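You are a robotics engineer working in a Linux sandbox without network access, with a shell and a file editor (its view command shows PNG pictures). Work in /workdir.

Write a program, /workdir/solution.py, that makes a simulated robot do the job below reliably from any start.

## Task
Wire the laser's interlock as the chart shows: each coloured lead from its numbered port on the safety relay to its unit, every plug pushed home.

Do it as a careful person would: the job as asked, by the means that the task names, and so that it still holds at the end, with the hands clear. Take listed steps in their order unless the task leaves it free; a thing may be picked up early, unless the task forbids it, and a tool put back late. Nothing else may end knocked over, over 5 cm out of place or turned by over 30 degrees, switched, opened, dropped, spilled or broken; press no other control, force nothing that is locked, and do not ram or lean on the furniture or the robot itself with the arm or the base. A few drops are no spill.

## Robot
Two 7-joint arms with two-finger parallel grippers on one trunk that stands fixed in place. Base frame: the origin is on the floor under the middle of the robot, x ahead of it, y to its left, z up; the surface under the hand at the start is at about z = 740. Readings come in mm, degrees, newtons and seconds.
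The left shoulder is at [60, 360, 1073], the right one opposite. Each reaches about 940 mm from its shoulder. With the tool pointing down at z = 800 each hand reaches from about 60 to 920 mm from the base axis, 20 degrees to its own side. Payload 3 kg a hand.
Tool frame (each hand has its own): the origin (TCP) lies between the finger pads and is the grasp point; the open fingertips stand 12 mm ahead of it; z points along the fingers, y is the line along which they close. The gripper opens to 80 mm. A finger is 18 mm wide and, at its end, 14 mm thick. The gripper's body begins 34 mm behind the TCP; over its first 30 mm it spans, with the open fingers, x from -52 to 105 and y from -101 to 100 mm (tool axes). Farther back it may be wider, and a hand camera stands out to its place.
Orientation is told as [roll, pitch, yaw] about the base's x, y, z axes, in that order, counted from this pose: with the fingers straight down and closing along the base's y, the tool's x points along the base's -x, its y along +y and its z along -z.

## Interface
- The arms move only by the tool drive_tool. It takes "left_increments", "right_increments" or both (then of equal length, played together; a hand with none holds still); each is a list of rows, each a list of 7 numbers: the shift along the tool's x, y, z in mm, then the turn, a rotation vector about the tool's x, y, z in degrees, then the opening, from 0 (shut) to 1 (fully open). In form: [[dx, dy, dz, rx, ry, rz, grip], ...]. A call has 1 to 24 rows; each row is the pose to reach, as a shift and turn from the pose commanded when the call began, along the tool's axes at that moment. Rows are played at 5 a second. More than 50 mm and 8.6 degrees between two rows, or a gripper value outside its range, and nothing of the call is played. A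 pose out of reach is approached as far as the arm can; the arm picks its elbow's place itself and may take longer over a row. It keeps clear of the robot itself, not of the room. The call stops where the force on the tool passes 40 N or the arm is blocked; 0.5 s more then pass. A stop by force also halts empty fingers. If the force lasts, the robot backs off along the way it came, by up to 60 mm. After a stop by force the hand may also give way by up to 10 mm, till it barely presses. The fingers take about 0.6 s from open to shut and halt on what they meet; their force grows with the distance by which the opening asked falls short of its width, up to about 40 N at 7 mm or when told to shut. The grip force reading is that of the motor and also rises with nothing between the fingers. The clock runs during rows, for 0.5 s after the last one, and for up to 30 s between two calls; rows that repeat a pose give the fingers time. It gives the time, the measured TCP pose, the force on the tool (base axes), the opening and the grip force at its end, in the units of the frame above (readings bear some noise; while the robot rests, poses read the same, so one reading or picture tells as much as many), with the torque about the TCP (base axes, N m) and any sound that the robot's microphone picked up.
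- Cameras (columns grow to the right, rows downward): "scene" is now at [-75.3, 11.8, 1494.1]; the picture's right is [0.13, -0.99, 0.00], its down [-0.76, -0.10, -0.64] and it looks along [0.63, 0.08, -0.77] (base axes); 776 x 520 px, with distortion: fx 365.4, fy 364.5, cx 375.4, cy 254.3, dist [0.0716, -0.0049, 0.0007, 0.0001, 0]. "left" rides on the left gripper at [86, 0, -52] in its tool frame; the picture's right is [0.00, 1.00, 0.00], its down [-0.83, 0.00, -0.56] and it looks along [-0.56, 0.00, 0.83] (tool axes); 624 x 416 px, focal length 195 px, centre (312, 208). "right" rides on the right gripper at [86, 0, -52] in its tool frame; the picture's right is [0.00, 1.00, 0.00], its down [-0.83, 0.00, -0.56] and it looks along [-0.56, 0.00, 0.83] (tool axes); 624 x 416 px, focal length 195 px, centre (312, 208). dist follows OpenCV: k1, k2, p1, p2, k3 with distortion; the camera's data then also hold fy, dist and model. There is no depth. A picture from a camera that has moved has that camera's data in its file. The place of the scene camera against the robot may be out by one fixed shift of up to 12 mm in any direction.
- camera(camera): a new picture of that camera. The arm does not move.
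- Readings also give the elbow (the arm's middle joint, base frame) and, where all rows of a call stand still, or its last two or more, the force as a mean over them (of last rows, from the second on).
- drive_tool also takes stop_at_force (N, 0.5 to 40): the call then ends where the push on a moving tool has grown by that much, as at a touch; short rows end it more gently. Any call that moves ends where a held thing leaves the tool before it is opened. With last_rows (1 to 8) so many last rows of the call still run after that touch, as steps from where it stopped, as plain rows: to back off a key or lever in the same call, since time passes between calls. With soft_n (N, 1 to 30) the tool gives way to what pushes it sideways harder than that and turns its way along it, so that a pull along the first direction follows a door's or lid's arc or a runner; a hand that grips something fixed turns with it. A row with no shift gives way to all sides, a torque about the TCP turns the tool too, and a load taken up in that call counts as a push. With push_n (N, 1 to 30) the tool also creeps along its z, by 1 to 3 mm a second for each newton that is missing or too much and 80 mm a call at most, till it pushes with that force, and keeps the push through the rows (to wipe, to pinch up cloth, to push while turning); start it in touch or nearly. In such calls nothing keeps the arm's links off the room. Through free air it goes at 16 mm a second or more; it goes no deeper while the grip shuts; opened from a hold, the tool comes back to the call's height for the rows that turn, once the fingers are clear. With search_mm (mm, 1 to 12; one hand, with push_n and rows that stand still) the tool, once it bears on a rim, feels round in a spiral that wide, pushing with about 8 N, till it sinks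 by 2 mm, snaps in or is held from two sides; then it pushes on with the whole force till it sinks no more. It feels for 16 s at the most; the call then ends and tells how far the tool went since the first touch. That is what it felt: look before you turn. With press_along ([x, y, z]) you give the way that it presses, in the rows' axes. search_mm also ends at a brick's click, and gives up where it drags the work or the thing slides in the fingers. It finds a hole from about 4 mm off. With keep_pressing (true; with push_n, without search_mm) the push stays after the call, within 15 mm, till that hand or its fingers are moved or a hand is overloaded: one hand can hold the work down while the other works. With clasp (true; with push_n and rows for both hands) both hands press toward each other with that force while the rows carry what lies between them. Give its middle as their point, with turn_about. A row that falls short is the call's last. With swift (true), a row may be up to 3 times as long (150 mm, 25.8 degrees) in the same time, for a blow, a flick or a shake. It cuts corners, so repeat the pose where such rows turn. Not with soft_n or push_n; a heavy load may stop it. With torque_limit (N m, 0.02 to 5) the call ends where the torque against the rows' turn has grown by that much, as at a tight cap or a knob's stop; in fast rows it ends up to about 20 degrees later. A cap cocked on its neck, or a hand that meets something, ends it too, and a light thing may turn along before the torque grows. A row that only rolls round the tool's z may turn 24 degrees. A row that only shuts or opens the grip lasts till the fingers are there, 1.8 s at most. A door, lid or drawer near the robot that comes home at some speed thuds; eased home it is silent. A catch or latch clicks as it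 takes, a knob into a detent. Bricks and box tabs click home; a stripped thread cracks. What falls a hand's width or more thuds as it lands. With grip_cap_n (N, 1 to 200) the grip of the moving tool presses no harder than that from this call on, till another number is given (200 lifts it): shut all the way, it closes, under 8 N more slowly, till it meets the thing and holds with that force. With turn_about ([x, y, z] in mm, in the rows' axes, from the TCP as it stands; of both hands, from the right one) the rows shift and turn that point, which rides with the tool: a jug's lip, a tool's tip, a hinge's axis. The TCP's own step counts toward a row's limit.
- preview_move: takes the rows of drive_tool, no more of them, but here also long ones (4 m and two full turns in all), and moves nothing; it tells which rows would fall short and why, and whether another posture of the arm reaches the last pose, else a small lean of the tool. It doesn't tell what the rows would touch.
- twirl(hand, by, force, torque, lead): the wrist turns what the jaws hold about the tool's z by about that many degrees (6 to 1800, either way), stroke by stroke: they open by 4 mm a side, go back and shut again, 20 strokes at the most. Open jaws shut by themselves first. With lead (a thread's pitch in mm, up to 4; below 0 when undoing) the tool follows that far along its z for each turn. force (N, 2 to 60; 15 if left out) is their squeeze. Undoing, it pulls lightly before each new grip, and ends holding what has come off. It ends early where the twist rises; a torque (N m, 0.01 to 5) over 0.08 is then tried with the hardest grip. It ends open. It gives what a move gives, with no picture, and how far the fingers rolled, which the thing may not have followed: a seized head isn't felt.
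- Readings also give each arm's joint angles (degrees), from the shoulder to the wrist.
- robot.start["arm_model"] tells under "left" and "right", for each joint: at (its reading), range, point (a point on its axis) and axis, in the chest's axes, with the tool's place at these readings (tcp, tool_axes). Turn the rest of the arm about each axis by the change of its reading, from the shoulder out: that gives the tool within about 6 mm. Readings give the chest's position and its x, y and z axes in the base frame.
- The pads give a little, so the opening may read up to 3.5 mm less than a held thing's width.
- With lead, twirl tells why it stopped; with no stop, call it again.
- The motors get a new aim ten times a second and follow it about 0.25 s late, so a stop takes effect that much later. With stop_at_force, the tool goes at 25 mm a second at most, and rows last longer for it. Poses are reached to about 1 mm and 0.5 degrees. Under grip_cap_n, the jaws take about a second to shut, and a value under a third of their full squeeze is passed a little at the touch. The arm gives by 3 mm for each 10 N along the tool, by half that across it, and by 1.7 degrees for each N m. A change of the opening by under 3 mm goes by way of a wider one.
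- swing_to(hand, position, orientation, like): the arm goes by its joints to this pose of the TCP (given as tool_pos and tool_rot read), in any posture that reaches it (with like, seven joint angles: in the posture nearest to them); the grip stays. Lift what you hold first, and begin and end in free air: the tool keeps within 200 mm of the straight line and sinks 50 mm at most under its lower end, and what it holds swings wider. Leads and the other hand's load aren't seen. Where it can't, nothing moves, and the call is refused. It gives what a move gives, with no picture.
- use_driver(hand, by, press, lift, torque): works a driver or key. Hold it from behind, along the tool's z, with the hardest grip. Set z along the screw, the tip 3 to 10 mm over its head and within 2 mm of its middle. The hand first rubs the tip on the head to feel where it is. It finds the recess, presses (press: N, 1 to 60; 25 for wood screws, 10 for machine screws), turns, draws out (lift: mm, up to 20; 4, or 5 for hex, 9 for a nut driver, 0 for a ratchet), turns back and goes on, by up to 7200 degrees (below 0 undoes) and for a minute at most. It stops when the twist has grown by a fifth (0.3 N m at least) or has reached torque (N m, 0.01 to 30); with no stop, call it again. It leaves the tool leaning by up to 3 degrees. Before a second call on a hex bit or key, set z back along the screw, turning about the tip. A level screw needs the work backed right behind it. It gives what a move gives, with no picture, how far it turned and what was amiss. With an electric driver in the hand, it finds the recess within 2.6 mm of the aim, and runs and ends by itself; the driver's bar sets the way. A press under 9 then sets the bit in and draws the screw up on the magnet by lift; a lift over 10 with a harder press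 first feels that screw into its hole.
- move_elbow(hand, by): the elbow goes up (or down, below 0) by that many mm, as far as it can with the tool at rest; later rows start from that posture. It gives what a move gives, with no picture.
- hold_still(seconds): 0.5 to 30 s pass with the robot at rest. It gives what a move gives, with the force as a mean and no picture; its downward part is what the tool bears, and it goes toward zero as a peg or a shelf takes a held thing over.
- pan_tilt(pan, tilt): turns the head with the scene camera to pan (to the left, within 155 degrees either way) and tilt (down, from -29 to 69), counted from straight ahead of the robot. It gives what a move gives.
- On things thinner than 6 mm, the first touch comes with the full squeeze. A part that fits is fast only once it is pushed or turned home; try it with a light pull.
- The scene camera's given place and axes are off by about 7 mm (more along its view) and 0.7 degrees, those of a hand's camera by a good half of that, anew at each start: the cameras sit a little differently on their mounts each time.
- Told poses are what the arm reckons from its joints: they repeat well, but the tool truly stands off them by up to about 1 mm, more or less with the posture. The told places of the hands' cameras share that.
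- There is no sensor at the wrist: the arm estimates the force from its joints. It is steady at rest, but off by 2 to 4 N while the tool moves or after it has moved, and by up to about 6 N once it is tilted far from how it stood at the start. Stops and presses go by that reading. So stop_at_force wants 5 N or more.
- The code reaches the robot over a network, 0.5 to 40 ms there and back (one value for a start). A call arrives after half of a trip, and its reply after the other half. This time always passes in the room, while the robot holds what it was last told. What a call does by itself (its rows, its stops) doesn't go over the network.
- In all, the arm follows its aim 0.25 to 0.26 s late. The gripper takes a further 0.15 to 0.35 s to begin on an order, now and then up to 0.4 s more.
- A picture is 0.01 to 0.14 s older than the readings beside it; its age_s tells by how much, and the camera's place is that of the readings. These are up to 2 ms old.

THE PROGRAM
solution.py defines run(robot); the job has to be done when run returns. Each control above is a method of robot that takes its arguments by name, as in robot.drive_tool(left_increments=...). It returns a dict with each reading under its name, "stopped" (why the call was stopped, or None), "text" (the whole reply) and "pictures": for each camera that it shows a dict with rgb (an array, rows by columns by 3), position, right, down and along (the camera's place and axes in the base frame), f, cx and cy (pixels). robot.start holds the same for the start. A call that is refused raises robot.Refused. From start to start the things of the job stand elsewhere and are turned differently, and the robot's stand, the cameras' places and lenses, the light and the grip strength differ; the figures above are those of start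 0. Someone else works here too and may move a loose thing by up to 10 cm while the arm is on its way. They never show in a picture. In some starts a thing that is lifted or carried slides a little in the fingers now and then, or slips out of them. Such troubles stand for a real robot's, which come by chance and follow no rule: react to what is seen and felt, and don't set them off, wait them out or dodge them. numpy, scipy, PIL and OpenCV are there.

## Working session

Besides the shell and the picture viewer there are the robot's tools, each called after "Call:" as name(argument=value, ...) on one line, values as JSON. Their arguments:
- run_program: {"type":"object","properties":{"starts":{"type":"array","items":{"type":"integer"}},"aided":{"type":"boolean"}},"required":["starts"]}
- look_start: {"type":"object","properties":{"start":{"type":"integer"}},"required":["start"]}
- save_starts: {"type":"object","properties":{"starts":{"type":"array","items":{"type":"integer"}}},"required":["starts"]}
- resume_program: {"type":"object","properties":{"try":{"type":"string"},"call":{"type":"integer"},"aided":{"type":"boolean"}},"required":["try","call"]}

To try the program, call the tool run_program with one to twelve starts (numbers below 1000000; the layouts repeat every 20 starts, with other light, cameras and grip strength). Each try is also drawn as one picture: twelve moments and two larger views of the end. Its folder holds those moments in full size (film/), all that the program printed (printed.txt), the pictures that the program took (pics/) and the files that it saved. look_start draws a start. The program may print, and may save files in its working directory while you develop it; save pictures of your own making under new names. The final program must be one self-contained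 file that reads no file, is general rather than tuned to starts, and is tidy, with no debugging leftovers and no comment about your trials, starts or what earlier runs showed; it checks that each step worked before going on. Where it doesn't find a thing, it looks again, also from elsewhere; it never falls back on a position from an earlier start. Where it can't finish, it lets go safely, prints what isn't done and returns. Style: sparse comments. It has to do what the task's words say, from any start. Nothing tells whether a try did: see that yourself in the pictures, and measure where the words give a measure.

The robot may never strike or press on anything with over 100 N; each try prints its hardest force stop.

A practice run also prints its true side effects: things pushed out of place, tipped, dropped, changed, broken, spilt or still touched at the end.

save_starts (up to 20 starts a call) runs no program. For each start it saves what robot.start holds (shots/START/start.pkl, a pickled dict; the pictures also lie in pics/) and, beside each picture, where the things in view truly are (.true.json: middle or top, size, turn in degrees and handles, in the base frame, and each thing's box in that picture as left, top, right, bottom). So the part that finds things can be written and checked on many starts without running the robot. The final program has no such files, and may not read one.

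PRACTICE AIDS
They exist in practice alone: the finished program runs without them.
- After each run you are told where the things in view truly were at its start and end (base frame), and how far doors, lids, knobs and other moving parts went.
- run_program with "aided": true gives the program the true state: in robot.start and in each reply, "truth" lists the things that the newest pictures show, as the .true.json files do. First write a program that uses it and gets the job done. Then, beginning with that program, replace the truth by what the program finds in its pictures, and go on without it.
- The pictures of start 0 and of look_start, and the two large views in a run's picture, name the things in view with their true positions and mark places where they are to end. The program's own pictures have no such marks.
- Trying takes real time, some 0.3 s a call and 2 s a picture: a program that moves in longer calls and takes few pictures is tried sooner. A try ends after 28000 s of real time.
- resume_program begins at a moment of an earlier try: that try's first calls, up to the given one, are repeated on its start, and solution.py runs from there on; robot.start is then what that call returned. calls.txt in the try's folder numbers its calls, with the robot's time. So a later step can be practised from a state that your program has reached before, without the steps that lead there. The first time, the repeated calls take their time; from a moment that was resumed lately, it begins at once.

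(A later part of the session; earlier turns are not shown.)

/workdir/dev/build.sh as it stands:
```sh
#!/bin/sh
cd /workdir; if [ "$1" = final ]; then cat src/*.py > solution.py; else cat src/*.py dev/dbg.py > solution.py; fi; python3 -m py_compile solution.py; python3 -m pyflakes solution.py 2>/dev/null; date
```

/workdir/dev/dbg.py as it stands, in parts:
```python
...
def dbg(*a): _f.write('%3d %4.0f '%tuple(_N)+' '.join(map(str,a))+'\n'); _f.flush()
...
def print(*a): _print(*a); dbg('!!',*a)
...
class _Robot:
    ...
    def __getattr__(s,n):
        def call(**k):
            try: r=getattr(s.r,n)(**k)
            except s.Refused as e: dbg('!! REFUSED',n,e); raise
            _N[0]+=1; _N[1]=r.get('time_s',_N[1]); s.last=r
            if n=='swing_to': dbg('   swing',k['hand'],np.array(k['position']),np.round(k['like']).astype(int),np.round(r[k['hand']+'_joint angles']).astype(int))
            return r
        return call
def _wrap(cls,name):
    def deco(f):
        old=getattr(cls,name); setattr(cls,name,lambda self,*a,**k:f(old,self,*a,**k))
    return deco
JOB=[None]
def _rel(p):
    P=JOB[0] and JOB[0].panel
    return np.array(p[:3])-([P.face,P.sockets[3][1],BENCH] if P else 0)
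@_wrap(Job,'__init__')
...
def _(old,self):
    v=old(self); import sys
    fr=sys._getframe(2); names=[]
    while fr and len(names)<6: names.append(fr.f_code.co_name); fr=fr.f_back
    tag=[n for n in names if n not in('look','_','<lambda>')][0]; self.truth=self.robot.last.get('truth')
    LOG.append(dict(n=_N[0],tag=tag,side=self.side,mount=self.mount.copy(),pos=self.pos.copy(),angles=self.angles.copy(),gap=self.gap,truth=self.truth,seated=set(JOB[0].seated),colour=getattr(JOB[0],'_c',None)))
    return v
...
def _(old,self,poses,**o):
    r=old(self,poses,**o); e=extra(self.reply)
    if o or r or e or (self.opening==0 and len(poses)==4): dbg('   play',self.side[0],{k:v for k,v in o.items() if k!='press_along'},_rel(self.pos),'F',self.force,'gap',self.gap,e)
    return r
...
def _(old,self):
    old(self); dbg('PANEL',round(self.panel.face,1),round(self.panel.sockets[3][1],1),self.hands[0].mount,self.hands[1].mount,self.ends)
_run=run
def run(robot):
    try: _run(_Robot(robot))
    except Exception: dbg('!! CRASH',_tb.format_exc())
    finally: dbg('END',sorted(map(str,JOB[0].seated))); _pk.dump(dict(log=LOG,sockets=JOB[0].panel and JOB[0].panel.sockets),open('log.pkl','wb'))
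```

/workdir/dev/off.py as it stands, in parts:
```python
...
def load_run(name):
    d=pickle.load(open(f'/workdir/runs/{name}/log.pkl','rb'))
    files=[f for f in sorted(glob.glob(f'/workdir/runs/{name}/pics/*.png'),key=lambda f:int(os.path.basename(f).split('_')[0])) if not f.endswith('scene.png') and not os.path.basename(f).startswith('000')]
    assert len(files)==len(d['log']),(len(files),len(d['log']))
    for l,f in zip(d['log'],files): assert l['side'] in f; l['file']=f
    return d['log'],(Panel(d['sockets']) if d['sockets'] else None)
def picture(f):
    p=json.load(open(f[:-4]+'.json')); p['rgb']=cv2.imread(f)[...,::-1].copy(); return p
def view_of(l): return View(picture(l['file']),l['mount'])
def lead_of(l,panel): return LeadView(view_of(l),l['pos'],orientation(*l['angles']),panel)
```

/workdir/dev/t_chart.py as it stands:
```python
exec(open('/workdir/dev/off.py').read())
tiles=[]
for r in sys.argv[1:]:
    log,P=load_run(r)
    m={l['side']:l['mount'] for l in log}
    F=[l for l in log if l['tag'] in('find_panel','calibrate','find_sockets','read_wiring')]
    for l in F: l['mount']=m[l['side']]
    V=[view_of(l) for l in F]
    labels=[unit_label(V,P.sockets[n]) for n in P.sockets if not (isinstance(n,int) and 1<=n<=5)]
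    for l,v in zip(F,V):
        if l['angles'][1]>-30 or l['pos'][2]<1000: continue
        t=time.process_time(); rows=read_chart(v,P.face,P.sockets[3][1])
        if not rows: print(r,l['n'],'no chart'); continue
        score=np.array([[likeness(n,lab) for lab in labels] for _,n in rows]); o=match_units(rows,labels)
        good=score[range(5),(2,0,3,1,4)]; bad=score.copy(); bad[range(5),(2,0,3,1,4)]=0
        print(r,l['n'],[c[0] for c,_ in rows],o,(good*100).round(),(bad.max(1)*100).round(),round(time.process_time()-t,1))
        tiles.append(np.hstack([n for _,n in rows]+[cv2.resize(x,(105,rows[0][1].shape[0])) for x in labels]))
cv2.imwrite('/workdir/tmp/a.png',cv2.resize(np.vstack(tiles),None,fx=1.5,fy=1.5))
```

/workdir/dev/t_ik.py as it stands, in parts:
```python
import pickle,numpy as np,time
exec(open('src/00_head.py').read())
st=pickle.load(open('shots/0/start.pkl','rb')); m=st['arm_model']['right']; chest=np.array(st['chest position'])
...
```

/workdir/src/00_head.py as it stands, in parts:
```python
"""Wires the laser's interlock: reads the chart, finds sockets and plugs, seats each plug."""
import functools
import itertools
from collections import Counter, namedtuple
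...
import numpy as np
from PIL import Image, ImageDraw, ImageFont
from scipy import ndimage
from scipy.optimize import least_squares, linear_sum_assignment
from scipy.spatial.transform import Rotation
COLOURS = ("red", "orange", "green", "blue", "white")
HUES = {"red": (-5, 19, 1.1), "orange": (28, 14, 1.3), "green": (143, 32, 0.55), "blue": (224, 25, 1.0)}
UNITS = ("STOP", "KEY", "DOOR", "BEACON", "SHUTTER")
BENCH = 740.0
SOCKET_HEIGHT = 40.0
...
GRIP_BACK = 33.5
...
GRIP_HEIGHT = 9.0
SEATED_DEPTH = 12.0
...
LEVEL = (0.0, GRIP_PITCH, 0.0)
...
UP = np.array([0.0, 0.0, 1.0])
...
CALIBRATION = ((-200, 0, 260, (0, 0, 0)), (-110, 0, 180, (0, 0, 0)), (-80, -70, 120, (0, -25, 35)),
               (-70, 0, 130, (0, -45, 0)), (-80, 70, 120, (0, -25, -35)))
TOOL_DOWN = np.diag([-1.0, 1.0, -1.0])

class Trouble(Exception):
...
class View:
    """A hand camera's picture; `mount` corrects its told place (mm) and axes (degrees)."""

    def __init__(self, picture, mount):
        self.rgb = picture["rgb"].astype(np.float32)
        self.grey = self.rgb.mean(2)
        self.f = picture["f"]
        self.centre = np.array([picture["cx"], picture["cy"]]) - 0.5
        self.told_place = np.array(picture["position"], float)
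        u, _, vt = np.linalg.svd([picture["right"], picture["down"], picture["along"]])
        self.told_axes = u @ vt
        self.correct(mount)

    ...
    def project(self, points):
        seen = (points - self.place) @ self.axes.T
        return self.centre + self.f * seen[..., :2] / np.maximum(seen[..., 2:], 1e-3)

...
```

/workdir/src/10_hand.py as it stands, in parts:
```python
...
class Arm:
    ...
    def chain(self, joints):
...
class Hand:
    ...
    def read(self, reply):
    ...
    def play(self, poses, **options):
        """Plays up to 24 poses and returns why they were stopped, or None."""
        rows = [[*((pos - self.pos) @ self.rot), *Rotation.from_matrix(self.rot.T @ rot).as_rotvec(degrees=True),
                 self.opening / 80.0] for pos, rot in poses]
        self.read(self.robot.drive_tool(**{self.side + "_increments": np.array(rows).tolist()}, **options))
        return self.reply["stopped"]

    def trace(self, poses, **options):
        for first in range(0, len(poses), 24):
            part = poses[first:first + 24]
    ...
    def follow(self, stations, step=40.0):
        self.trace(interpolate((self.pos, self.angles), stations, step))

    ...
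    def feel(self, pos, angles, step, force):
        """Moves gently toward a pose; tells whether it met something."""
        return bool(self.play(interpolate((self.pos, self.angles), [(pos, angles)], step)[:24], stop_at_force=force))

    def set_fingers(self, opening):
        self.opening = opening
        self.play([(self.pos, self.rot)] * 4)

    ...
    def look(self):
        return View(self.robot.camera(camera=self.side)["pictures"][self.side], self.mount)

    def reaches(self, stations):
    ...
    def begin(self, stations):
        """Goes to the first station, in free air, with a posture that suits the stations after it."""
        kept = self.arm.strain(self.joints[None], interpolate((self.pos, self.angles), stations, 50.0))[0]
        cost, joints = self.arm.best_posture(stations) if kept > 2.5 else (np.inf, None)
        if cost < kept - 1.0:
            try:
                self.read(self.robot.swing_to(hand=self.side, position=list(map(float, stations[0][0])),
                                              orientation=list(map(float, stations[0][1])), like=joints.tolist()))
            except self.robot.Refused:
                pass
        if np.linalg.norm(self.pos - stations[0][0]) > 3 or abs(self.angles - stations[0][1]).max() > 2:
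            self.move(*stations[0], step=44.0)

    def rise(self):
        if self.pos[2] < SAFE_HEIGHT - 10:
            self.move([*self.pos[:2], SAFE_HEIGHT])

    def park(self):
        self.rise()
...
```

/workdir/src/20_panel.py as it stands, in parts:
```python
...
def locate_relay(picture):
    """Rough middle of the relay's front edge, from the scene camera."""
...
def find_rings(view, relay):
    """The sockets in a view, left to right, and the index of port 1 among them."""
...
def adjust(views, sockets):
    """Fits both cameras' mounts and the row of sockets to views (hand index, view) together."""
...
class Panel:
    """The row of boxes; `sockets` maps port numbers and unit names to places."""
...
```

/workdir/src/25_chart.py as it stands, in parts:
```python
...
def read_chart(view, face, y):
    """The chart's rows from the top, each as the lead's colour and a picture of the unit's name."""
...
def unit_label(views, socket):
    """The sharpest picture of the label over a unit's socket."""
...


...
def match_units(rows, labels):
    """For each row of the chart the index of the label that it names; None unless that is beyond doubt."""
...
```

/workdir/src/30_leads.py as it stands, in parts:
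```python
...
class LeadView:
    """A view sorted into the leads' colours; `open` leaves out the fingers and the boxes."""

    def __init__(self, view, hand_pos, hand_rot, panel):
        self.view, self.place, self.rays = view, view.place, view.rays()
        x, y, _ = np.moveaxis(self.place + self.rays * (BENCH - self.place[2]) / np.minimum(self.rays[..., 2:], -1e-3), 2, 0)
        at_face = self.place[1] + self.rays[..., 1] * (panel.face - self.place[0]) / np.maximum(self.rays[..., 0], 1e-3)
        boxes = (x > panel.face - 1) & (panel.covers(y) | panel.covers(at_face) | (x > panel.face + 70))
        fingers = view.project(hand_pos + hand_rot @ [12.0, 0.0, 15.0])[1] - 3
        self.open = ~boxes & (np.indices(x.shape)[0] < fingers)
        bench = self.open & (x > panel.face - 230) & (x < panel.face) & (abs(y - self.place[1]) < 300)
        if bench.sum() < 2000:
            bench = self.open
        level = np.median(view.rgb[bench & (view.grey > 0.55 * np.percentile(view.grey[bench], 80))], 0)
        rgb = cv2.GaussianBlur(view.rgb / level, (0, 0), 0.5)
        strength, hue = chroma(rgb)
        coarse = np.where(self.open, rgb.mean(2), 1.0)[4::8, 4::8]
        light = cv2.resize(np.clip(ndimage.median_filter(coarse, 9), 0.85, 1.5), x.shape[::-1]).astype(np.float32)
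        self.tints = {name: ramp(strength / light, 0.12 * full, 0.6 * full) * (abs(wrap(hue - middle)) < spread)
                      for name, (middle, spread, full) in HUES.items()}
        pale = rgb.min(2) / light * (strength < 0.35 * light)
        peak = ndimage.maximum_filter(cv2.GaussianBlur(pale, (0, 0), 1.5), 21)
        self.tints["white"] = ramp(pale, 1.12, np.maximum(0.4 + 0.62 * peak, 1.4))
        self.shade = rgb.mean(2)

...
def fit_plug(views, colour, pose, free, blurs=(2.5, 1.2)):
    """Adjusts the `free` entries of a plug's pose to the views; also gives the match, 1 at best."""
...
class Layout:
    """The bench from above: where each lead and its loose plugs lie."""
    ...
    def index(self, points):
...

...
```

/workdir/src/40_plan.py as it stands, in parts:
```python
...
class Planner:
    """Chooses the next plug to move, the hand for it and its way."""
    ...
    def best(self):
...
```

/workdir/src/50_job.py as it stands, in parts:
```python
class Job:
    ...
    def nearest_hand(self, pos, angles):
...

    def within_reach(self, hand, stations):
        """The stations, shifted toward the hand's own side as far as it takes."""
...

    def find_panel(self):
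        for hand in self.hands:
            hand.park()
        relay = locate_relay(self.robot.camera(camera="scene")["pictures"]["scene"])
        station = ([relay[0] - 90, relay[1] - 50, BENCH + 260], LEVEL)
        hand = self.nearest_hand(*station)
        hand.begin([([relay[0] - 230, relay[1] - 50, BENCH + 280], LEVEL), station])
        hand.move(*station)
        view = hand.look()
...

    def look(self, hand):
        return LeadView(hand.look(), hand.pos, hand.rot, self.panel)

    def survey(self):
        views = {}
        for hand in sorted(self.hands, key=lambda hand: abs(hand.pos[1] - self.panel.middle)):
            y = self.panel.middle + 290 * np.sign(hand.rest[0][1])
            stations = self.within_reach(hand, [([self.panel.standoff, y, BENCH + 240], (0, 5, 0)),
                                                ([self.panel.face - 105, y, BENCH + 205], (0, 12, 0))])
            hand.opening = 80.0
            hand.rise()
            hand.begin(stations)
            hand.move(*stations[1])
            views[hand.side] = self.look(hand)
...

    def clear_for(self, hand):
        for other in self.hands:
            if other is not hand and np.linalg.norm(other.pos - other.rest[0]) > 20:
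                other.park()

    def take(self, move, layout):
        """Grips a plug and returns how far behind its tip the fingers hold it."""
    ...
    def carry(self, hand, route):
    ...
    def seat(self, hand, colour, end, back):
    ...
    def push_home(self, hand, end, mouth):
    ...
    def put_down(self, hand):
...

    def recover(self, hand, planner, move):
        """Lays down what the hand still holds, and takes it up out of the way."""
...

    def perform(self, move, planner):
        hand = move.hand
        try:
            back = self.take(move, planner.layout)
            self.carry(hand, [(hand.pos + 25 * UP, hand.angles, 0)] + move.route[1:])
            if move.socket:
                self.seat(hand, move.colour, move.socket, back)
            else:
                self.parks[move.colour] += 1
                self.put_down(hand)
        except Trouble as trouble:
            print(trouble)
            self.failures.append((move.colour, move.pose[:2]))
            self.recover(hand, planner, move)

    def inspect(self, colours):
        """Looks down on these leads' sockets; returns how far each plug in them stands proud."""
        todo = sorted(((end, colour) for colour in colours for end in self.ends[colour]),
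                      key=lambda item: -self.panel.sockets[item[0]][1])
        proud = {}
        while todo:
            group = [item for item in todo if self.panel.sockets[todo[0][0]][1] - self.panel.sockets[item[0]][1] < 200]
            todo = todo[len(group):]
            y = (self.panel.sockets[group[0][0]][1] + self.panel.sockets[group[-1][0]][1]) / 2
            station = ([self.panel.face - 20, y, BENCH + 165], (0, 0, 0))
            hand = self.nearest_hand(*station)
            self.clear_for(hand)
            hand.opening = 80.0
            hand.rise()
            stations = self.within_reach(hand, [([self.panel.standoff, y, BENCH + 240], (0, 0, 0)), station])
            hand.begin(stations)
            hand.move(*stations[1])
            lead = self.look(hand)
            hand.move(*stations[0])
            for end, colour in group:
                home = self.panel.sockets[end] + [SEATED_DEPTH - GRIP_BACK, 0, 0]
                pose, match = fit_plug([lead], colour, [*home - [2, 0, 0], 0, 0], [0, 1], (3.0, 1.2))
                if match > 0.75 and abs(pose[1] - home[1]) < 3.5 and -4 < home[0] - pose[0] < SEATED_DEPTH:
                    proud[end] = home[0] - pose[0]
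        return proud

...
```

```bash
cd /workdir; python3 - <<'E'
s=open('src/50_job.py').read()
a=s.index('    def find_panel'); b=s.index('    def look(self, hand)')
s=s[:a]+'''    def visit(self, hand, stations):
        """Takes an open hand through the stations, shifted to within its reach; gives a view from each but the first."""
        stations = self.within_reach(hand, stations)
        hand.opening = 80.0
        hand.rise()
        hand.begin(stations)
        views = []
        for station in stations[1:]:
            hand.move(*station)
            views.append(hand.look())
        return views

    def sight_sockets(self):
        """The sockets from left to right, the index of port 1 among them, and the hand and view that showed them."""
        for pan, back, aside in ((None, 90, -50), (0, 120, -20), (20, 140, -90), (-20, 110, -50)):
            if pan is not None:
                self.robot.pan_tilt(pan=pan, tilt=45)
            relay = locate_relay(self.robot.camera(camera="scene")["pictures"]["scene"])
            if relay is not None:
                stations = [([relay[0] - dx, relay[1] + aside, BENCH + 260], LEVEL) for dx in (230, back)]
                hand = self.nearest_hand(*stations[1])
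                view, = self.visit(hand, stations)
                found = find_rings(view, relay)
                if found and len(found[0]) >= 2 * len(COLOURS) and found[1] + len(COLOURS) <= len(found[0]):
                    return *found, hand, view
                hand.park()
        raise Trouble("the sockets were not found")

    def calibrate(self, sockets, port, first_hand, first_view):
        """Looks at the sockets with both hands, to correct their cameras and the sockets' places."""
        views = [(self.hands.index(first_hand), first_view)]
        for k in (views[0][0], 1 - views[0][0]):
            hand = self.hands[k]
            stations = [([port[0] + dx, port[1] + (110, -170)[k] + dy, BENCH + height], angles)
                        for dx, dy, height, angles in CALIBRATION]
            views += [(k, view) for view in self.visit(hand, stations)]
            hand.move(*self.within_reach(hand, stations)[0])
            hand.park()
        mounts, sockets, seen = adjust(views, sockets)
        if np.median(seen) < 3:
            raise Trouble("the views of the sockets do not agree")
        for hand, mount in zip(self.hands, mounts):
            hand.mount = mount
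        return sockets, [view for _, view in views]

    def read_wiring(self, ports, units, views):
        """Pairs each port with a colour and a unit, as the chart has them."""
        labels = [unit_label(views, unit) for unit in units]
        x, y, _ = ports.mean(0)
        for dx, dy, height, pitch in CHART_STATIONS:
            stations = [([x - 200, y + dy, BENCH + height], (0, pitch / 2, 0)), ([x + dx, y + dy, BENCH + height], (0, pitch, 0))]
            hand = self.nearest_hand(*stations[1])
            self.clear_for(hand)
            rows = read_chart(self.visit(hand, stations)[0], x, y)
            order = rows and match_units(rows, labels)
            if order:
                return [(colour, port, units[k]) for (colour, _), port, k in zip(rows, ports, order)]
        raise Trouble("the chart could not be read")

    def find_panel(self):
        for hand in self.hands:
            hand.park()
        sockets, first, hand, view = self.sight_sockets()
        ports = first + np.arange(len(COLOURS))
        sockets, views = self.calibrate(sockets, sockets[ports].mean(0), hand, view)
        places, ends = {}, {}
        for number, (colour, port, unit) in enumerate(self.read_wiring(sockets[ports], np.delete(sockets, ports, 0), views), 1):
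            pair = {f"port {number}": port, f"unit of port {number}": unit}
            places.update(pair)
            ends[colour] = sorted(pair, key=lambda end: -pair[end][1])
        self.panel, self.ends = Panel(places), ends

'''+s[b:]
a=s.index('    def look(self, hand)'); b=s.index('    def clear_for')
s=s[:a]+'''    def look(self, hand):
        return LeadView(hand.look(), self.panel)

    def survey(self, aside, depth, height, pitch):
        views = []
        for hand in sorted(self.hands, key=lambda hand: abs(hand.pos[1] - self.panel.middle)):
            y = self.panel.middle + aside * np.sign(hand.rest[0][1])
            view, = self.visit(hand, [([self.panel.standoff, y, BENCH + 240], (0, 5, 0)),
                                      ([self.panel.face - depth, y, BENCH + height], (0, pitch, 0))])
            views.append(LeadView(view, self.panel))
        return Layout(views, self.panel, {colour: self.seated & set(ends) for colour, ends in self.ends.items()})

'''+s[b:]
a=s.index('    def perform')
s=s[:a]+'''    def perform(self, move, planner):
        hand, at_socket = move.hand, False
        try:
            back = self.take(move, planner.layout)
            self.carry(hand, [(hand.pos + 25 * UP, hand.angles, 0)] + move.route[1:])
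            if move.socket:
                at_socket = True
                self.seat(hand, move.colour, move.socket, back)
            else:
                self.parks[move.colour] += 1
                self.put_down(hand)
        except Trouble as trouble:
            print(trouble)
            self.failures.append((move.colour, move.pose[:2]))
            self.recover(hand, planner, move)
            if at_socket:
                self.verify([move.colour])

    def inspect(self, todo, depth, aside):
        """Looks down on these sockets; returns how far the right plug stands proud in each that has it."""
        todo, proud = sorted(todo, key=lambda end: -self.panel.sockets[end][1]), {}
        while todo:
            group = [end for end in todo if self.panel.sockets[todo[0]][1] - self.panel.sockets[end][1] < 200]
            todo = todo[len(group):]
            y = (self.panel.sockets[group[0]][1] + self.panel.sockets[group[-1]][1]) / 2 + aside
            stations = [([self.panel.standoff, y, BENCH + 240], (0, 0, 0)), ([self.panel.face - depth, y, BENCH + 165], (0, 0, 0))]
            hand = self.nearest_hand(*stations[1])
            self.clear_for(hand)
            lead = LeadView(self.visit(hand, stations)[0], self.panel)
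            for end in group:
                home = self.panel.sockets[end] + [SEATED_DEPTH - GRIP_BACK, 0, 0]
                pose, match = fit_plug([lead], self.colour_at(end), [*home - [2, 0, 0], 0, 0], [0, 1], (3.0, 1.2))
                if match > 0.72 and abs(pose[1] - home[1]) < 4 and -4 < home[0] - pose[0] < SEATED_DEPTH:
                    proud[end] = home[0] - pose[0]
        return proud

    def colour_at(self, end):
        return next(colour for colour, ends in self.ends.items() if end in ends)

    def reseat(self, end, proud):
        mouth = self.panel.sockets[end] + [-GRIP_BACK - 1.5, 0, GRIP_HEIGHT]
        grip = mouth + [SEATED_DEPTH - proud, 0, 0]
        stations = [([self.panel.standoff, grip[1], BENCH + 240], LEVEL), (grip + [-20, 0, 100], LEVEL), (grip + 25 * UP, LEVEL)]
        hand = self.nearest_hand(grip, LEVEL)
        self.clear_for(hand)
        hand.opening = 23.0
        hand.rise()
        hand.begin(stations + [(grip, LEVEL)])
        hand.follow(stations[1:], step=25.0)
        if hand.feel(grip, LEVEL, 3.5, 8):
            raise Trouble(f"no room for the fingers at the {end}")
        hand.set_fingers(0.0)
        self.push_home(hand, end, mouth)

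    def verify(self, colours):
        """Brings the record of seated plugs into line with the pictures, and pushes home any that stand proud."""
        ends = [end for colour in colours for end in self.ends[colour]]
        proud = self.inspect(ends, 20, 0)
        doubtful = [end for end in ends if proud.get(end, 0) > PROUD or (end in self.seated and end not in proud)]
        proud.update(self.inspect(doubtful, 40, 25))
        self.seated = (self.seated - set(ends)) | {end for end in proud if proud[end] <= PROUD}
        for end in proud:
            if proud[end] > PROUD:
                self.reseat(end, proud[end])
        return all(proud.get(end, np.inf) <= PROUD for end in ends)

    def advance(self):
        """Moves one plug; tells whether it found one to move."""
        for station in SURVEYS:
            planner = Planner(self, self.survey(*station))
            move = planner.best()
            if move:
                self.perform(move, planner)
                return True
        return False

    def let_go(self):
        for hand in self.hands:
            with contextlib.suppress(Trouble):
                if hand.opening < 20:
                    hand.set_fingers(24.0)
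                hand.rise()

    def wire(self):
        idle = 0
        for _ in range(MOST_STEPS):
            try:
                if not self.panel:
                    self.find_panel()
                if len(self.seated) < len(self.panel.sockets) and self.advance():
                    continue
                if self.verify(COLOURS):
                    return
            except Trouble as trouble:
                print(trouble)
                self.let_go()
            idle += 1
            if idle > 3:
                return

    def report(self):
        missing = [f"{colour} plug to {end}" for colour, ends in self.ends.items() for end in ends if end not in self.seated]
        if not self.ends:
            print("Not done: no lead is wired.")
        else:
            print("Not done: " + ", ".join(missing) if missing else "All leads are wired as the chart shows.")


def run(robot):
    job = Job(robot)
    try:
        job.wire()
    finally:
        job.let_go()
        for hand in job.hands:
            with contextlib.suppress(Trouble):
                hand.park()
        job.report()
'''
open('src/50_job.py','w').write(s)

s=open('src/00_head.py').read()
s=s.replace("import functools\n","import contextlib\nimport functools\n").replace("from PIL import Image, ImageDraw, ImageFont\n","").replace(", linear_sum_assignment","")
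s=s.replace('UNITS = ("STOP", "KEY", "DOOR", "BEACON", "SHUTTER")\n','')
s=s.replace("TOOL_DOWN =","""CHART_STATIONS = ((-10, -40, 350, -38), (-35, -40, 290, -45), (10, 70, 400, -30), (10, -150, 400, -30))
SURVEYS = ((290, 105, 205, 12), (230, 60, 260, 8), (400, 140, 200, 12))
PROUD = 3.5
MOST_STEPS = 36
TOOL_DOWN =""")
s=s.replace('''    def __init__(self, picture, mount):
        self.rgb''','''    def __init__(self, picture, mount, fingertip):
        self.fingertip = fingertip
        self.rgb''')
open('src/00_head.py','w').write(s)

s=open('src/30_leads.py').read()
s=s.replace("def __init__(self, view, hand_pos, hand_rot, panel):","def __init__(self, view, panel):").replace("view.project(hand_pos + hand_rot @ [12.0, 0.0, 15.0])[1] - 3","view.project(view.fingertip)[1] - 3")
open('src/30_leads.py','w').write(s)

s=open('src/10_hand.py').read()
s=s.replace('''        self.read(self.robot.drive_tool(**{self.side + "_increments": np.array(rows).tolist()}, **options))
''','''        try:
            self.read(self.robot.drive_tool(**{self.side + "_increments": np.array(rows).tolist()}, **options))
        except self.robot.Refused as refusal:
            raise Trouble(f"a move of the {self.side} hand was refused: {refusal}") from None
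''')
s=s.replace('''        return View(self.robot.camera(camera=self.side)["pictures"][self.side], self.mount)
''','''        return View(self.robot.camera(camera=self.side)["pictures"][self.side], self.mount, self.pos + self.rot @ [12.0, 0.0, 15.0])
''')
s=s.replace('''            try:
                self.read(self.robot.swing_to(hand=self.side, position=list(map(float, stations[0][0])),
                                              orientation=list(map(float, stations[0][1])), like=joints.tolist()))
            except self.robot.Refused:
                pass
''','''            with contextlib.suppress(self.robot.Refused):
                self.read(self.robot.swing_to(hand=self.side, position=list(map(float, stations[0][0])),
                                              orientation=list(map(float, stations[0][1])), like=joints.tolist()))
''')
open('src/10_hand.py','w').write(s)

s=open('dev/off.py').read()
s=s.replace("def view_of(l): return View(picture(l['file']),l['mount'])","def view_of(l): return View(picture(l['file']),l['mount'],l['pos']+orientation(*l['angles'])@[12.,0,15])")
s=s.replace("LeadView(view_of(l),l['pos'],orientation(*l['angles']),panel)","LeadView(view_of(l),panel)")
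s=s.replace("    return d['log'],(Panel(d['sockets']) if d['sockets'] else None)","""    ren={**{f'port {k}':k for k in range(1,6)},**{f'unit of port {k+1}':n for k,n in enumerate(['DOOR','STOP','BEACON','KEY','SHUTTER'])}}
    for l in d['log']: l['seated']={ren.get(e,e) for e in l['seated']}
    S={ren.get(k,k):v for k,v in (d['sockets'] or {}).items()}
    return d['log'],(Panel(dict(sorted(S.items(),key=lambda kv:-kv[1][1]))) if S else None)""")
open('dev/off.py','w').write(s)

s=open('dev/dbg.py').read()
s=s.replace("P.sockets[3][1]","P.sockets['port 3'][1]").replace("self.panel.sockets[3][1]","self.panel.sockets['port 3'][1]")
s=s.replace("if n not in('look','_','<lambda>')","if n not in('look','_','<lambda>','visit')")
s=s.replace("self.hands[1].mount,self.ends)","self.hands[1].mount,{c:[int(_rel(self.panel.sockets[e])[1]) for e in E] for c,E in self.ends.items()})")
s=s.replace("""    if o or r or e or (self.opening==0 and len(poses)==4): dbg(""","""    er=self.pos-poses[-1][0]; tu=Rotation.from_matrix(self.rot@poses[-1][1].T).as_rotvec(degrees=True)
    if not o and (np.linalg.norm(er)>2.5 or np.linalg.norm(tu)>1.2): dbg('   OFF',er,tu,'F',self.force,self.joints)
    if o or r or e or (self.opening==0 and len(poses)==4): dbg(""")
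s=s.replace("_run=run","""@_wrap(Job,'inspect')
def _(old,self,todo,*a):
    r=old(self,todo,*a)
    if todo: dbg('INSPECT',{e[0]+e[-1]:(round(float(r[e]),1) if e in r else None) for e in todo})
    return r
_run=run""")
s=s.replace("dbg('END',sorted(map(str,JOB[0].seated)))","dbg('END',len(JOB[0].seated))")
open('dev/dbg.py','w').write(s)
E
dev/build.sh
```

```text
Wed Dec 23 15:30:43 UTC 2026
```

```bash
cd /workdir; python3 - <<'E'
s=open('src/10_hand.py').read()
s=s.replace('''        if cost < kept - 1.0:
            with contextlib''','''        if cost < kept - 1.0:
            clear = np.array([min(self.pos[0], stations[0][0][0]), self.pos[1], max(self.pos[2], stations[0][0][2])])
            if self.pos[0] - clear[0] > 30:
                self.move(clear)
            with contextlib''')
open('src/10_hand.py','w').write(s)
s=open('dev/dbg.py').read()
s=s.replace("""            try: r=getattr""","""            if n=='swing_to':
                h=JOB[0].hands[k['hand']=='right']; p=h.arm.chain(np.linspace(h.joints,k['like'],20))[0]; sw='max x %d (ends %d %d) min z %d'%(p[:,0].max(),p[0,0],p[-1,0],p[:,2].min())
            try: r=getattr""")
s=s.replace("np.round(k['like']).astype(int),np.round(r[k['hand']+'_joint angles']).astype(int))","sw)")
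open('dev/dbg.py','w').write(s)
E
dev/build.sh
```

```text
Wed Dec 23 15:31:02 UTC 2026
```

Call:
run_program(starts=[1,3,5,7,9,14,15,17], aided=true)

```text
start 1: the simulator could not run this start; take another

start 3: the program ran to its end; ended at 1971 s after 1124 calls; force stops 0; side effects: none; picture: runs/012_start3/film.png
truly, at the start (base frame, mm): green lead middle [524.0, -115.0, 743.0]; green plug middle [637.0, -55.0, 747.0], turned -90.0 degrees; green plug middle [637.0, -175.0, 747.0], turned -90.0 degrees; red lead middle [489.0, 181.0, 743.0]; red plug middle [587.0, 264.0, 747.0], turned -78.0 degrees; red plug middle [613.0, 147.0, 747.0], turned -78.0 degrees; orange lead middle [430.0, 325.0, 743.0]; orange plug middle [558.0, 331.0, 747.0], turned -115.0 degrees; orange plug middle [507.0, 222.0, 747.0], turned -115.0 degrees; white lead middle [546.0, -349.0, 743.0]; white plug middle [630.0, -252.0, 747.0], turned -69.0 degrees; white plug middle [673.0, -364.0, 747.0], turned -69.0 degrees; blue lead middle [534.0, 29.0, 743.0]; blue plug middle [640.0, 102.0, 747.0], turned -83.0 degrees; blue plug middle [654.0, -17.0, 747.0], turned -83.0 degrees
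truly, at the end (base frame, mm): green lead middle [584.0, 47.0, 758.0]; green plug middle [679.0, 169.0, 780.0], turned -89.0 degrees; green plug middle [679.0, -75.0, 780.0], turned -90.0 degrees; red lead middle [582.0, 255.0, 774.0]; red plug middle [679.0, 360.0, 780.0], turned -90.0 degrees; red plug middle [679.0, 133.0, 780.0], turned -91.0 degrees; orange lead middle [586.0, -39.0, 761.0]; orange plug middle [677.0, 95.0, 780.0], turned -89.0 degrees; orange plug middle [679.0, -170.0, 780.0], turned -90.0 degrees; white lead middle [432.0, 29.0, 743.0]; white plug middle [527.0, 37.0, 747.0], turned 150.0 degrees; white plug middle [460.0, 149.0, 747.0], turned -151.0 degrees; blue lead middle [594.0, -122.0, 767.0]; blue plug middle [679.0, 21.0, 780.0], turned -89.0 degrees; blue plug middle [680.0, -265.0, 780.0], turned -90.0 degrees
the left hand did not get through: it fell short
the left hand did not get through: it fell short
the white plug sits badly in the fingers
the white plug sits badly in the fingers
the white plug sits badly in the fingers
the white plug sits badly in the fingers
the white plug sits badly in the fingers
the white plug sits badly in the fingers
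the white plug sits badly in the fingers
the white plug sits badly in the fingers
the white plug sits badly in the fingers
the white plug sits badly in the fingers
the white plug sits badly in the fingers
the white plug sits badly in the fingers
a finger met something beside the white plug
no room for the fingers at the white plug
no room for the fingers at the white plug
the white plug sits badly in the fingers
the white plug sits badly in the fingers
the white plug sits badly in the fingers
the white plug has moved
the white plug sits badly in the fingers
the white plug sits badly in the fingers
no room for the fingers at the white plug
no room for the fingers at the white plug
no room for the fingers at the white plug
no room for the fingers at the white plug
no room for the fingers at the white plug
no room for the fingers at the white plug
Not done: white plug to unit of port 4, white plug to port 4

start 5: the simulator could not run this start; take another

start 7: the simulator could not run this start; take another

start 9: the simulator could not run this start; take another

start 14: the simulator could not run this start; take another

start 15: the simulator could not run this start; take another

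start 17: the program ran to its end; ended at 1818 s after 1013 calls; force stops 0; side effects: none; picture: runs/012_start17/film.png
truly, at the start (base frame, mm): green lead middle [431.0, 82.0, 743.0]; green plug middle [541.0, 149.0, 747.0], turned -85.0 degrees; green plug middle [547.0, 29.0, 747.0], turned -87.0 degrees; red lead middle [467.0, 304.0, 743.0]; red plug middle [580.0, 365.0, 747.0], turned -90.0 degrees; red plug middle [581.0, 245.0, 747.0], turned -90.0 degrees; orange lead middle [417.0, 465.0, 743.0]; orange plug middle [505.0, 558.0, 747.0], turned -71.0 degrees; orange plug middle [544.0, 445.0, 747.0], turned -71.0 degrees; white lead middle [449.0, -151.0, 743.0]; white plug middle [519.0, -44.0, 747.0], turned -61.0 degrees; white plug middle [577.0, -149.0, 747.0], turned -61.0 degrees; blue lead middle [447.0, 129.0, 744.0]; blue plug middle [557.0, 187.0, 747.0], turned -88.0 degrees; blue plug middle [564.0, 76.0, 747.0], turned -89.0 degrees
truly, at the end (base frame, mm): green lead middle [533.0, 147.0, 759.0]; green plug middle [629.0, 269.0, 780.0], turned -89.0 degrees; green plug middle [629.0, 25.0, 779.0], turned -91.0 degrees; red lead middle [531.0, 346.0, 758.0]; red plug middle [629.0, 460.0, 780.0], turned -90.0 degrees; red plug middle [629.0, 232.0, 780.0], turned -90.0 degrees; orange lead middle [538.0, 63.0, 762.0]; orange plug middle [629.0, 195.0, 780.0], turned -89.0 degrees; orange plug middle [629.0, -70.0, 780.0], turned -90.0 degrees; white lead middle [409.0, 475.0, 745.0]; white plug middle [465.0, 360.0, 747.0], turned -173.0 degrees; white plug middle [465.0, 444.0, 750.0], turned -93.0 degrees; blue lead middle [546.0, -22.0, 761.0]; blue plug middle [629.0, 121.0, 780.0], turned -90.0 degrees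; blue plug middle [629.0, -165.0, 780.0], turned -91.0 degrees
the left hand did not get through: it fell short
the right hand did not get through: it fell short
the left hand did not get through: it fell short
the left hand did not get through: it fell short
the plug at unit of port 3 did not go home
the left hand did not get through: it fell short
the plug at unit of port 3 did not go home
the left hand did not get through: it fell short
the plug at unit of port 3 did not go home
the left hand did not get through: it fell short
the left hand did not get through: it fell short
the white plug sits badly in the fingers
the white plug sits badly in the fingers
the white plug has moved
the white plug has moved
the white plug sits badly in the fingers
no room for the fingers at the white plug
no room for the fingers at the white plug
the white plug sits badly in the fingers
the white plug sits badly in the fingers
the white plug sits badly in the fingers
the white plug sits badly in the fingers
no room for the fingers at the white plug
the white plug sits badly in the fingers
no room for the fingers at the white plug
the white plug has moved
the white plug has moved
the white plug has moved
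no room for the fingers at the white plug
the white plug has moved
no room for the fingers at the white plug
the white plug has moved
the white plug has moved
the white plug has moved
no room for the fingers at the white plug
Not done: white plug to unit of port 4, white plug to port 4
```

```bash
cd /workdir; ls runs | tail -10; for s in 3 17; do grep -E "OFF|PANEL|INSPECT" runs/012_start$s/dbg.txt | cut -c1-220 | head -24; echo; done; grep -h swing runs/012_start*/dbg.txt | awk '{print}' | sed 's/.*max x/max x/' | awk '{gsub(/[()]/,""); m=($5>$6)?$5:$6; print $3-m, $9}' | sort -n | tail -5
```

```text
011_start13
011_start8
012_start1
012_start14
012_start15
012_start17
012_start3
012_start5
012_start7
012_start9
 18   31    OFF [ 3.1 -0.8  1.1] [-0.1  0.  -0.5] F [2.4 0.6 1.4] [-129.2   74.7  114.8  138.   -61.2   94.3   12.8]
 30   51    OFF [ 1.1  2.  -2. ] [0.1 0.1 0.2] F [2.6 2.5 1.4] [-67.7  29.9 112.6 129.2 -49.5  58.6  70.3]
 32   53 PANEL 694.8 94.3 [-0.1  1.5 -3.  -0.  -0.2 -0.1] [-2.8  1.2  0.6  0.3  0.  -0.5] {'green': [74, -169], 'red': [264, 37], 'orange': [0, -264], 'white': [169, -36], 'blue': [-73, -359]}
 64  115    OFF [ 1.  -2.8 -0.5] [ 0.1  0.1 -0.3] F [-0.3  0.8  0.3] [  5.3  -6.1   8.7 139.2   2.9  51.8  12.3]
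 89  162    OFF [ 5.8 -0.8  0.6] [ 0.  -0.5  0.1] F [0.2 1.4 1.4] [-42.8  43.1  63.4 120.  -84.3  39.1  75. ]
 98  180    OFF [-2.1  1.   1.8] [0.  0.2 0. ] F [-1.   0.1  1.7] [-19.1 -22.7 -15.5 144.5  -7.   57.8 -29.6]
116  205    OFF [6.8 0.1 0.5] [-0.1 -0.5 -0. ] F [1.2 1.3 2.2] [-11.7  65.9  69.9  92.5 -92.2  64.9  82.5]
120  211    OFF [ 0.1  2.5 -1.1] [ 0.2  0.4 -0. ] F [1.9 0.9 0.6] [-42.1  68.5  79.3 100.2 -69.9  76.8  53.6]
123  215    OFF [-0.1 -1.   3.7] [ 0.2  0.3 -0. ] F [-0.8  3.   1.6] [-127.8   78.2  115.7  137.9  -63.    97.9   14.6]
126  221 INSPECT {'p1': -0.2, 'u1': 0.0}
157  276    OFF [ 5.2  0.5 -1. ] [-0.1 -0.6  0.1] F [1.5 0.3 2.7] [-39.   58.6  72.9 114.8 -94.1  55.5  79.9]
182  316    OFF [ 5.9  0.9 -0.5] [-0.3 -0.9 -0.5] F [1.7 1.8 1.6] [  5.7  68.3  64.2  75.6 -88.1  65.9  81. ]
187  325    OFF [-0.7 -2.2 -1. ] [ 0.2  0.1 -0.1] F [-2.2  1.7  1. ] [ -9.6  -6.8  23.6 139.5   5.2  51.7  10.5]
211  366    OFF [ 4.7  0.5 -0.3] [-0.5 -0.6 -0.2] F [2.9 1.8 0.9] [-77.6  65.3  79.5 126.8 -97.7  50.3  55.7]
219  379    OFF [ 1.3  0.2 -2.8] [ 0.4 -0.  -0.1] F [-2.3  0.7 -0.6] [-35.4 -20.9   0.2 144.4   0.4  56.8 -35.4]
236  402    OFF [5.3 0.6 0.5] [-0.3 -0.9 -0.2] F [0.4 0.6 1.2] [ -47.3   67.3   79.5  117.8 -100.4   62.    76.3]
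267  467    OFF [6.8 0.3 0.2] [-0.3 -0.6  0.1] F [0.3 0.2 0.1] [ -7.   37.3  40.9 107.6 -67.5  35.7  77.7]
278  488 INSPECT {'p5': 0.4, 'u5': None}
283  496    OFF [ 0.9 -1.   2.4] [-0.4 -0.2  0.1] F [2.2 2.6 1.1] [ 40.1 -10.8 -36.9 141.6  -7.3  52.1   8.8]
304  535    OFF [ 5.5 -1.4 -0.9] [ 0.2 -0.5 -0.2] F [-1.5  1.1  0. ] [ -4.   19.2   8.7 130.4 -39.9   6.7  42.6]
345  638 INSPECT {'u4': None, 'p4': None}
380  695 INSPECT {'u4': None, 'p4': None}
414  745 INSPECT {'u4': None, 'p4': None}
419  753    OFF [ 0.4  0.6 -3.6] [-0.6  0.1 -0. ] F [-1.9 -0.1  0.6] [ 48.1  -6.6 -33.3 139.1  -3.7  51.6  17.7]

 32   52 PANEL 645.1 195.0 [ 1.2  1.1 -2.   0.1  0.3  0.4] [ 0.1  2.7  3.  -0.3  0.  -0.1] {'green': [74, -170], 'red': [265, 37], 'orange': [0, -265], 'white': [170, -37], 'blue': [-74, -360]}
 37   62    OFF [ 1.2 -1.9 -2. ] [-0.3  0.1 -0.3] F [ 1.4 -0.7 -1. ] [ 67.5  -0.4 -42.  132.7   2.1  52.3  24.4]
 89  156    OFF [ 5.1 -0.1 -0.7] [-0.1 -0.5 -0.2] F [ 0.7 -0.1  1.3] [-95.   61.4  80.  134.3 -94.5  43.6  45. ]
114  193    OFF [ 5.5  0.5 -0.9] [-0.  -0.4 -0.3] F [-1.6 -0.4  1. ] [ -67.7   65.6   83.2  133.2 -102.    58.7   72.8]
143  246    OFF [ 7.9  1.1 -1. ] [-0.2 -0.3 -0.3] F [-0.1  0.1  1.6] [  7.1  57.3  55.1  85.7 -78.6  58.9  86.2]
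153  261 INSPECT {'p5': None, 'u5': 0.3}
179  295    OFF [ 8.6 -0.5  0.3] [ 0.5 -0.8 -0. ] F [ 2.5 -2.  -0.4] [ -9.6  71.5  76.7  95.5 -99.   73.   89.1]
188  314    OFF [ 3.6 -0.3  1.1] [ 0.3 -0.1 -0.5] F [0.8 0.9 1.4] [-138.6   57.2  115.8  139.8  -50.6   79.7    4.7]
191  319 INSPECT {'p5': 0.5, 'u5': 0.8}
196  325    OFF [-1.6  1.9  0.1] [-0.2  0.1  0.3] F [-0.3 -1.3  0.7] [-107.9   40.5  102.   137.8  -43.7   66.3   23.1]
221  368    OFF [ 5.5  1.1 -0.5] [-0.1 -0.3 -0.1] F [-0.9  0.1  0.3] [ -74.3   73.5   85.5  135.1 -105.2   63.6   67.5]
226  375    OFF [ 1.4  0.9 -2.3] [-0.5  0.2 -0.2] F [ 1.8 -0.5 -0.4] [ 11.7   0.1  14.2 132.3   2.3  52.6  24.5]
246  405    OFF [6.3 0.2 0. ] [-0.3 -0.2 -0.2] F [-1.1 -1.2  1.5] [ -35.4   75.6   84.3  116.4 -105.1   74.8   85.1]
255  415 INSPECT {'p1': 1.1, 'u1': 0.7}
275  456    OFF [-3.1 -2.1  0.2] [ 0.4 -0.2 -0. ] F [-1.1 -2.1  1.4] [ 57.4 -46.6 -62.4 141.3 -55.4  48.   27.9]
285  481    OFF [ 6.6  1.  -0.5] [ 0.1 -0.3  0.2] F [ 0.3 -0.2  1.4] [ 33.1  14.9 -19.  137.7 -29.1   4.3  44.6]
295  499 INSPECT {'p3': 2.2, 'u3': None}
322  552    OFF [ 8.2  1.7 -1.1] [-0.1 -0.7  0.1] F [-0.6  0.   1.1] [ -12.5   71.7   64.4  100.3 -101.2   60.1   93. ]
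329  566    OFF [ 3.3  0.9 -0.3] [-0.1  0.1 -0.2] F [-0.1  0.1  3.1] [-126.8   79.4  115.   137.4  -64.1   98.5   14.8]
332  571 INSPECT {'p3': 2.2, 'u3': None}
338  579    OFF [-1.8  1.7  0.6] [-0.2 -0.2 -0.4] F [ 0.4 -0.2  0.6] [-88.   68.8  94.  124.2 -63.3  91.   34.6]
340  584    OFF [-1.4 -0.6 -2.2] [ 0.3 -0.1  0. ] F [ 0.6 -0.1 -0.9] [-29.7 -21.5  -5.5 144.8  -2.1  56.7 -33.7]
341  588    OFF [ 2.9 -0.2 -0.9] [0.2 0.  0.3] F [-2.1  1.   2.1] [-21.4  60.3  85.5 105.4 -62.   78.9  80.2]
346  594    OFF [-1.2 -2.3 -0.2] [-0.1 -0.2  0.1] F [-0.7 -1.2  1.1] [ -15.4   67.2   62.9  103.9 -100.3   51.2   78.7]

168 1045
169 1005
170 1006
173 1049
173 1049
```

```bash
cd /workdir; grep -E "MOVE|held|!!" runs/012_start3/dbg.txt | cut -c1-170 | head -50; python3 dev/t_chart.py 012_start3 012_start17 2>/dev/null
```

```text
 38   61 MOVE left blue [-61.2   8.    7.3] 6 -> [-105.   512.7   45. ] hoist 412 grip 0.0 cpu 0.3
 66  117 MOVE left green [ -64.5 -151.2    7.3] 2 -> port 1 hoist -25 grip 0.0 cpu 0.2
 84  152    held [-9.77, 0.96] back 35.0 truth (array([ 1.1,  0.4, -8.3]), 0.0, 91)
 97  175 MOVE left green [-106.6  -22.5    7.3] -12 -> unit of port 1  grip 0.0 cpu 0.2
111  196    held [-9.99, 0.97] back 35.0 truth (array([ 1.1, -0.4, -8.8]), -1.0, 90)
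116  205 !! the left hand did not get through: it fell short
133  229 MOVE left orange [-140.6  237.9    7.3] -26 -> port 3 hoist -100 grip 0.0 cpu 0.2
150  261    held [-9.91, 0.89] back 35.0 truth (array([  1.2,  -0.2, -10.5]), -1.0, 99)
153  268    play l {'push_n': 12, 'search_mm': 4} [-27.5   0.8  46.2] F [1.1 1.3 0.8] gap 13.3 ['the left tool went since the first touch: [6.2, 0.9, -2.9]', 'stopped in 
164  286 MOVE left orange [-165.7 -125.4    7.3] -38 -> unit of port 3  grip 1.4 cpu 0.2
177  306    held [-10.24, 0.97] back 42.5 truth (array([ 8.3,  0.3, -9.3]), -1.0, 90)
189  327 MOVE left red [-112.6  168.1    7.3] 12 -> unit of port 2 hoist 164 grip 0.0 cpu 0.2
206  356    held [-9.1, 0.97] back 35.0 truth (array([ 0.7, -0.3, -8.7]), 0.0, 90)
218  375 MOVE left red [-140.8  147.9    7.3] -33 -> port 2  grip 0.0 cpu 0.1
231  393    held [-10.09, 0.99] back 35.0 truth (array([ 0.5,  0.7, -9.6]), -1.0, 90)
243  411 MOVE left blue [-102.5  512.3    7.3] -13 -> port 5 hoist -193 grip 0.0 cpu 0.2
262  457    held [-10.58, 0.99] back 35.0 truth (array([ 2.8,  0.8, -9.8]), 0.0, 90)
267  467 !! the left hand did not get through: it fell short
285  497 MOVE right blue [-167.9 -206.8    7.3] -46 -> unit of port 5  grip 0.2 cpu 0.2
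299  523    held [-8.83, 0.99] back 35.0 truth (array([ 0.7, -0. , -9.1]), -1.0, 90)
311  543 MOVE right white [ -26.1 -462.2    7.3] 20 -> port 4 hoist 63 grip 0.0 cpu 0.1
328  579    held [-9.0, 0.0] back 35.0 truth (array([  1.1,  -0.5, -10. ]), 0.0, 91)
328  579 !! the white plug sits badly in the fingers
352  647 MOVE left white [-192.1   40.4    7.3] 7 -> port 4  grip 0.0 cpu 0.1
366  671    held [-9.0, 0.0] back 35.0 truth (array([ 2.1,  0.4, -7. ]), 0.0, 84)
366  671 !! the white plug sits badly in the fingers
387  705 MOVE left white [-165.6   89.2    7.3] 25 -> unit of port 4  grip 1.5 cpu 0.2
400  724    held [-9.0, 0.0] back 35.0 truth (array([ 2.2, -0.1, -9.1]), 0.0, 90)
400  724 !! the white plug sits badly in the fingers
421  754 MOVE left white [-190.8  249.6    7.3] 4 -> unit of port 4  grip 0.0 cpu 0.1
434  774    held [-9.0, 0.0] back 35.0 truth (array([ 1.5,  0.4, -9.6]), 0.0, 91)
434  774 !! the white plug sits badly in the fingers
455  804 MOVE left white [-190.1  271.     7.3] 18 -> unit of port 4  grip 0.0 cpu 0.1
469  825    held [-9.0, 0.0] back 35.0 truth (array([ 1.9,  0.3, -9.4]), 0.0, 90)
469  825 !! the white plug sits badly in the fingers
490  862 MOVE left white [-167.    31.4    7.3] -32 -> port 4 hoist -16 grip 0.0 cpu 0.1
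508  902    held [-9.0, 0.0] back 35.0 truth (array([ 0.8,  0.1, -8.3]), 0.0, 88)
508  902 !! the white plug sits badly in the fingers
529  935 MOVE right white [-193.7   41.3    7.3] 8 -> port 4 hoist -16 grip 0.0 cpu 0.2
547  971    held [-9.0, 0.0] back 35.0 truth (array([ 1.8,  0.1, -9.9]), 0.0, 84)
547  971 !! the white plug sits badly in the fingers
570 1013 MOVE right white [-192.    41.     7.3] 10 -> port 4 hoist -16 grip 0.1 cpu 0.2
588 1050    held [-9.0, 0.0] back 35.0 truth (array([  1.4,  -0.2, -11.3]), 0.0, 88)
588 1050 !! the white plug sits badly in the fingers
596 1065 !! REFUSED swing_to it found no way there; nothing moved
611 1088 MOVE left white [-156.    77.3    7.3] -27 -> unit of port 4  grip 3.6 cpu 0.1
624 1107    held [-9.0, 0.0] back 35.0 truth (array([ 0.8,  1. , -8.3]), -1.0, 91)
624 1107 !! the white plug sits badly in the fingers
645 1142 MOVE left white [-192.5  269.5    7.3] 9 -> unit of port 4  grip 0.0 cpu 0.1
659 1166    held [-9.0, 0.0] back 35.0 truth (array([ 0.7,  0.6, -9.7]), 0.0, 90)
012_start3 32 ['g', 'r', 'o', 'w', 'b'] (2, 0, 3, 1, 4) [87. 96. 85. 95. 92.] [64. 66. 48. 63. 47.] 0.5
012_start17 32 ['g', 'r', 'o', 'w', 'b'] (2, 0, 3, 1, 4) [93. 94. 91. 96. 93.] [57. 72. 51. 62. 48.] 0.5
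```

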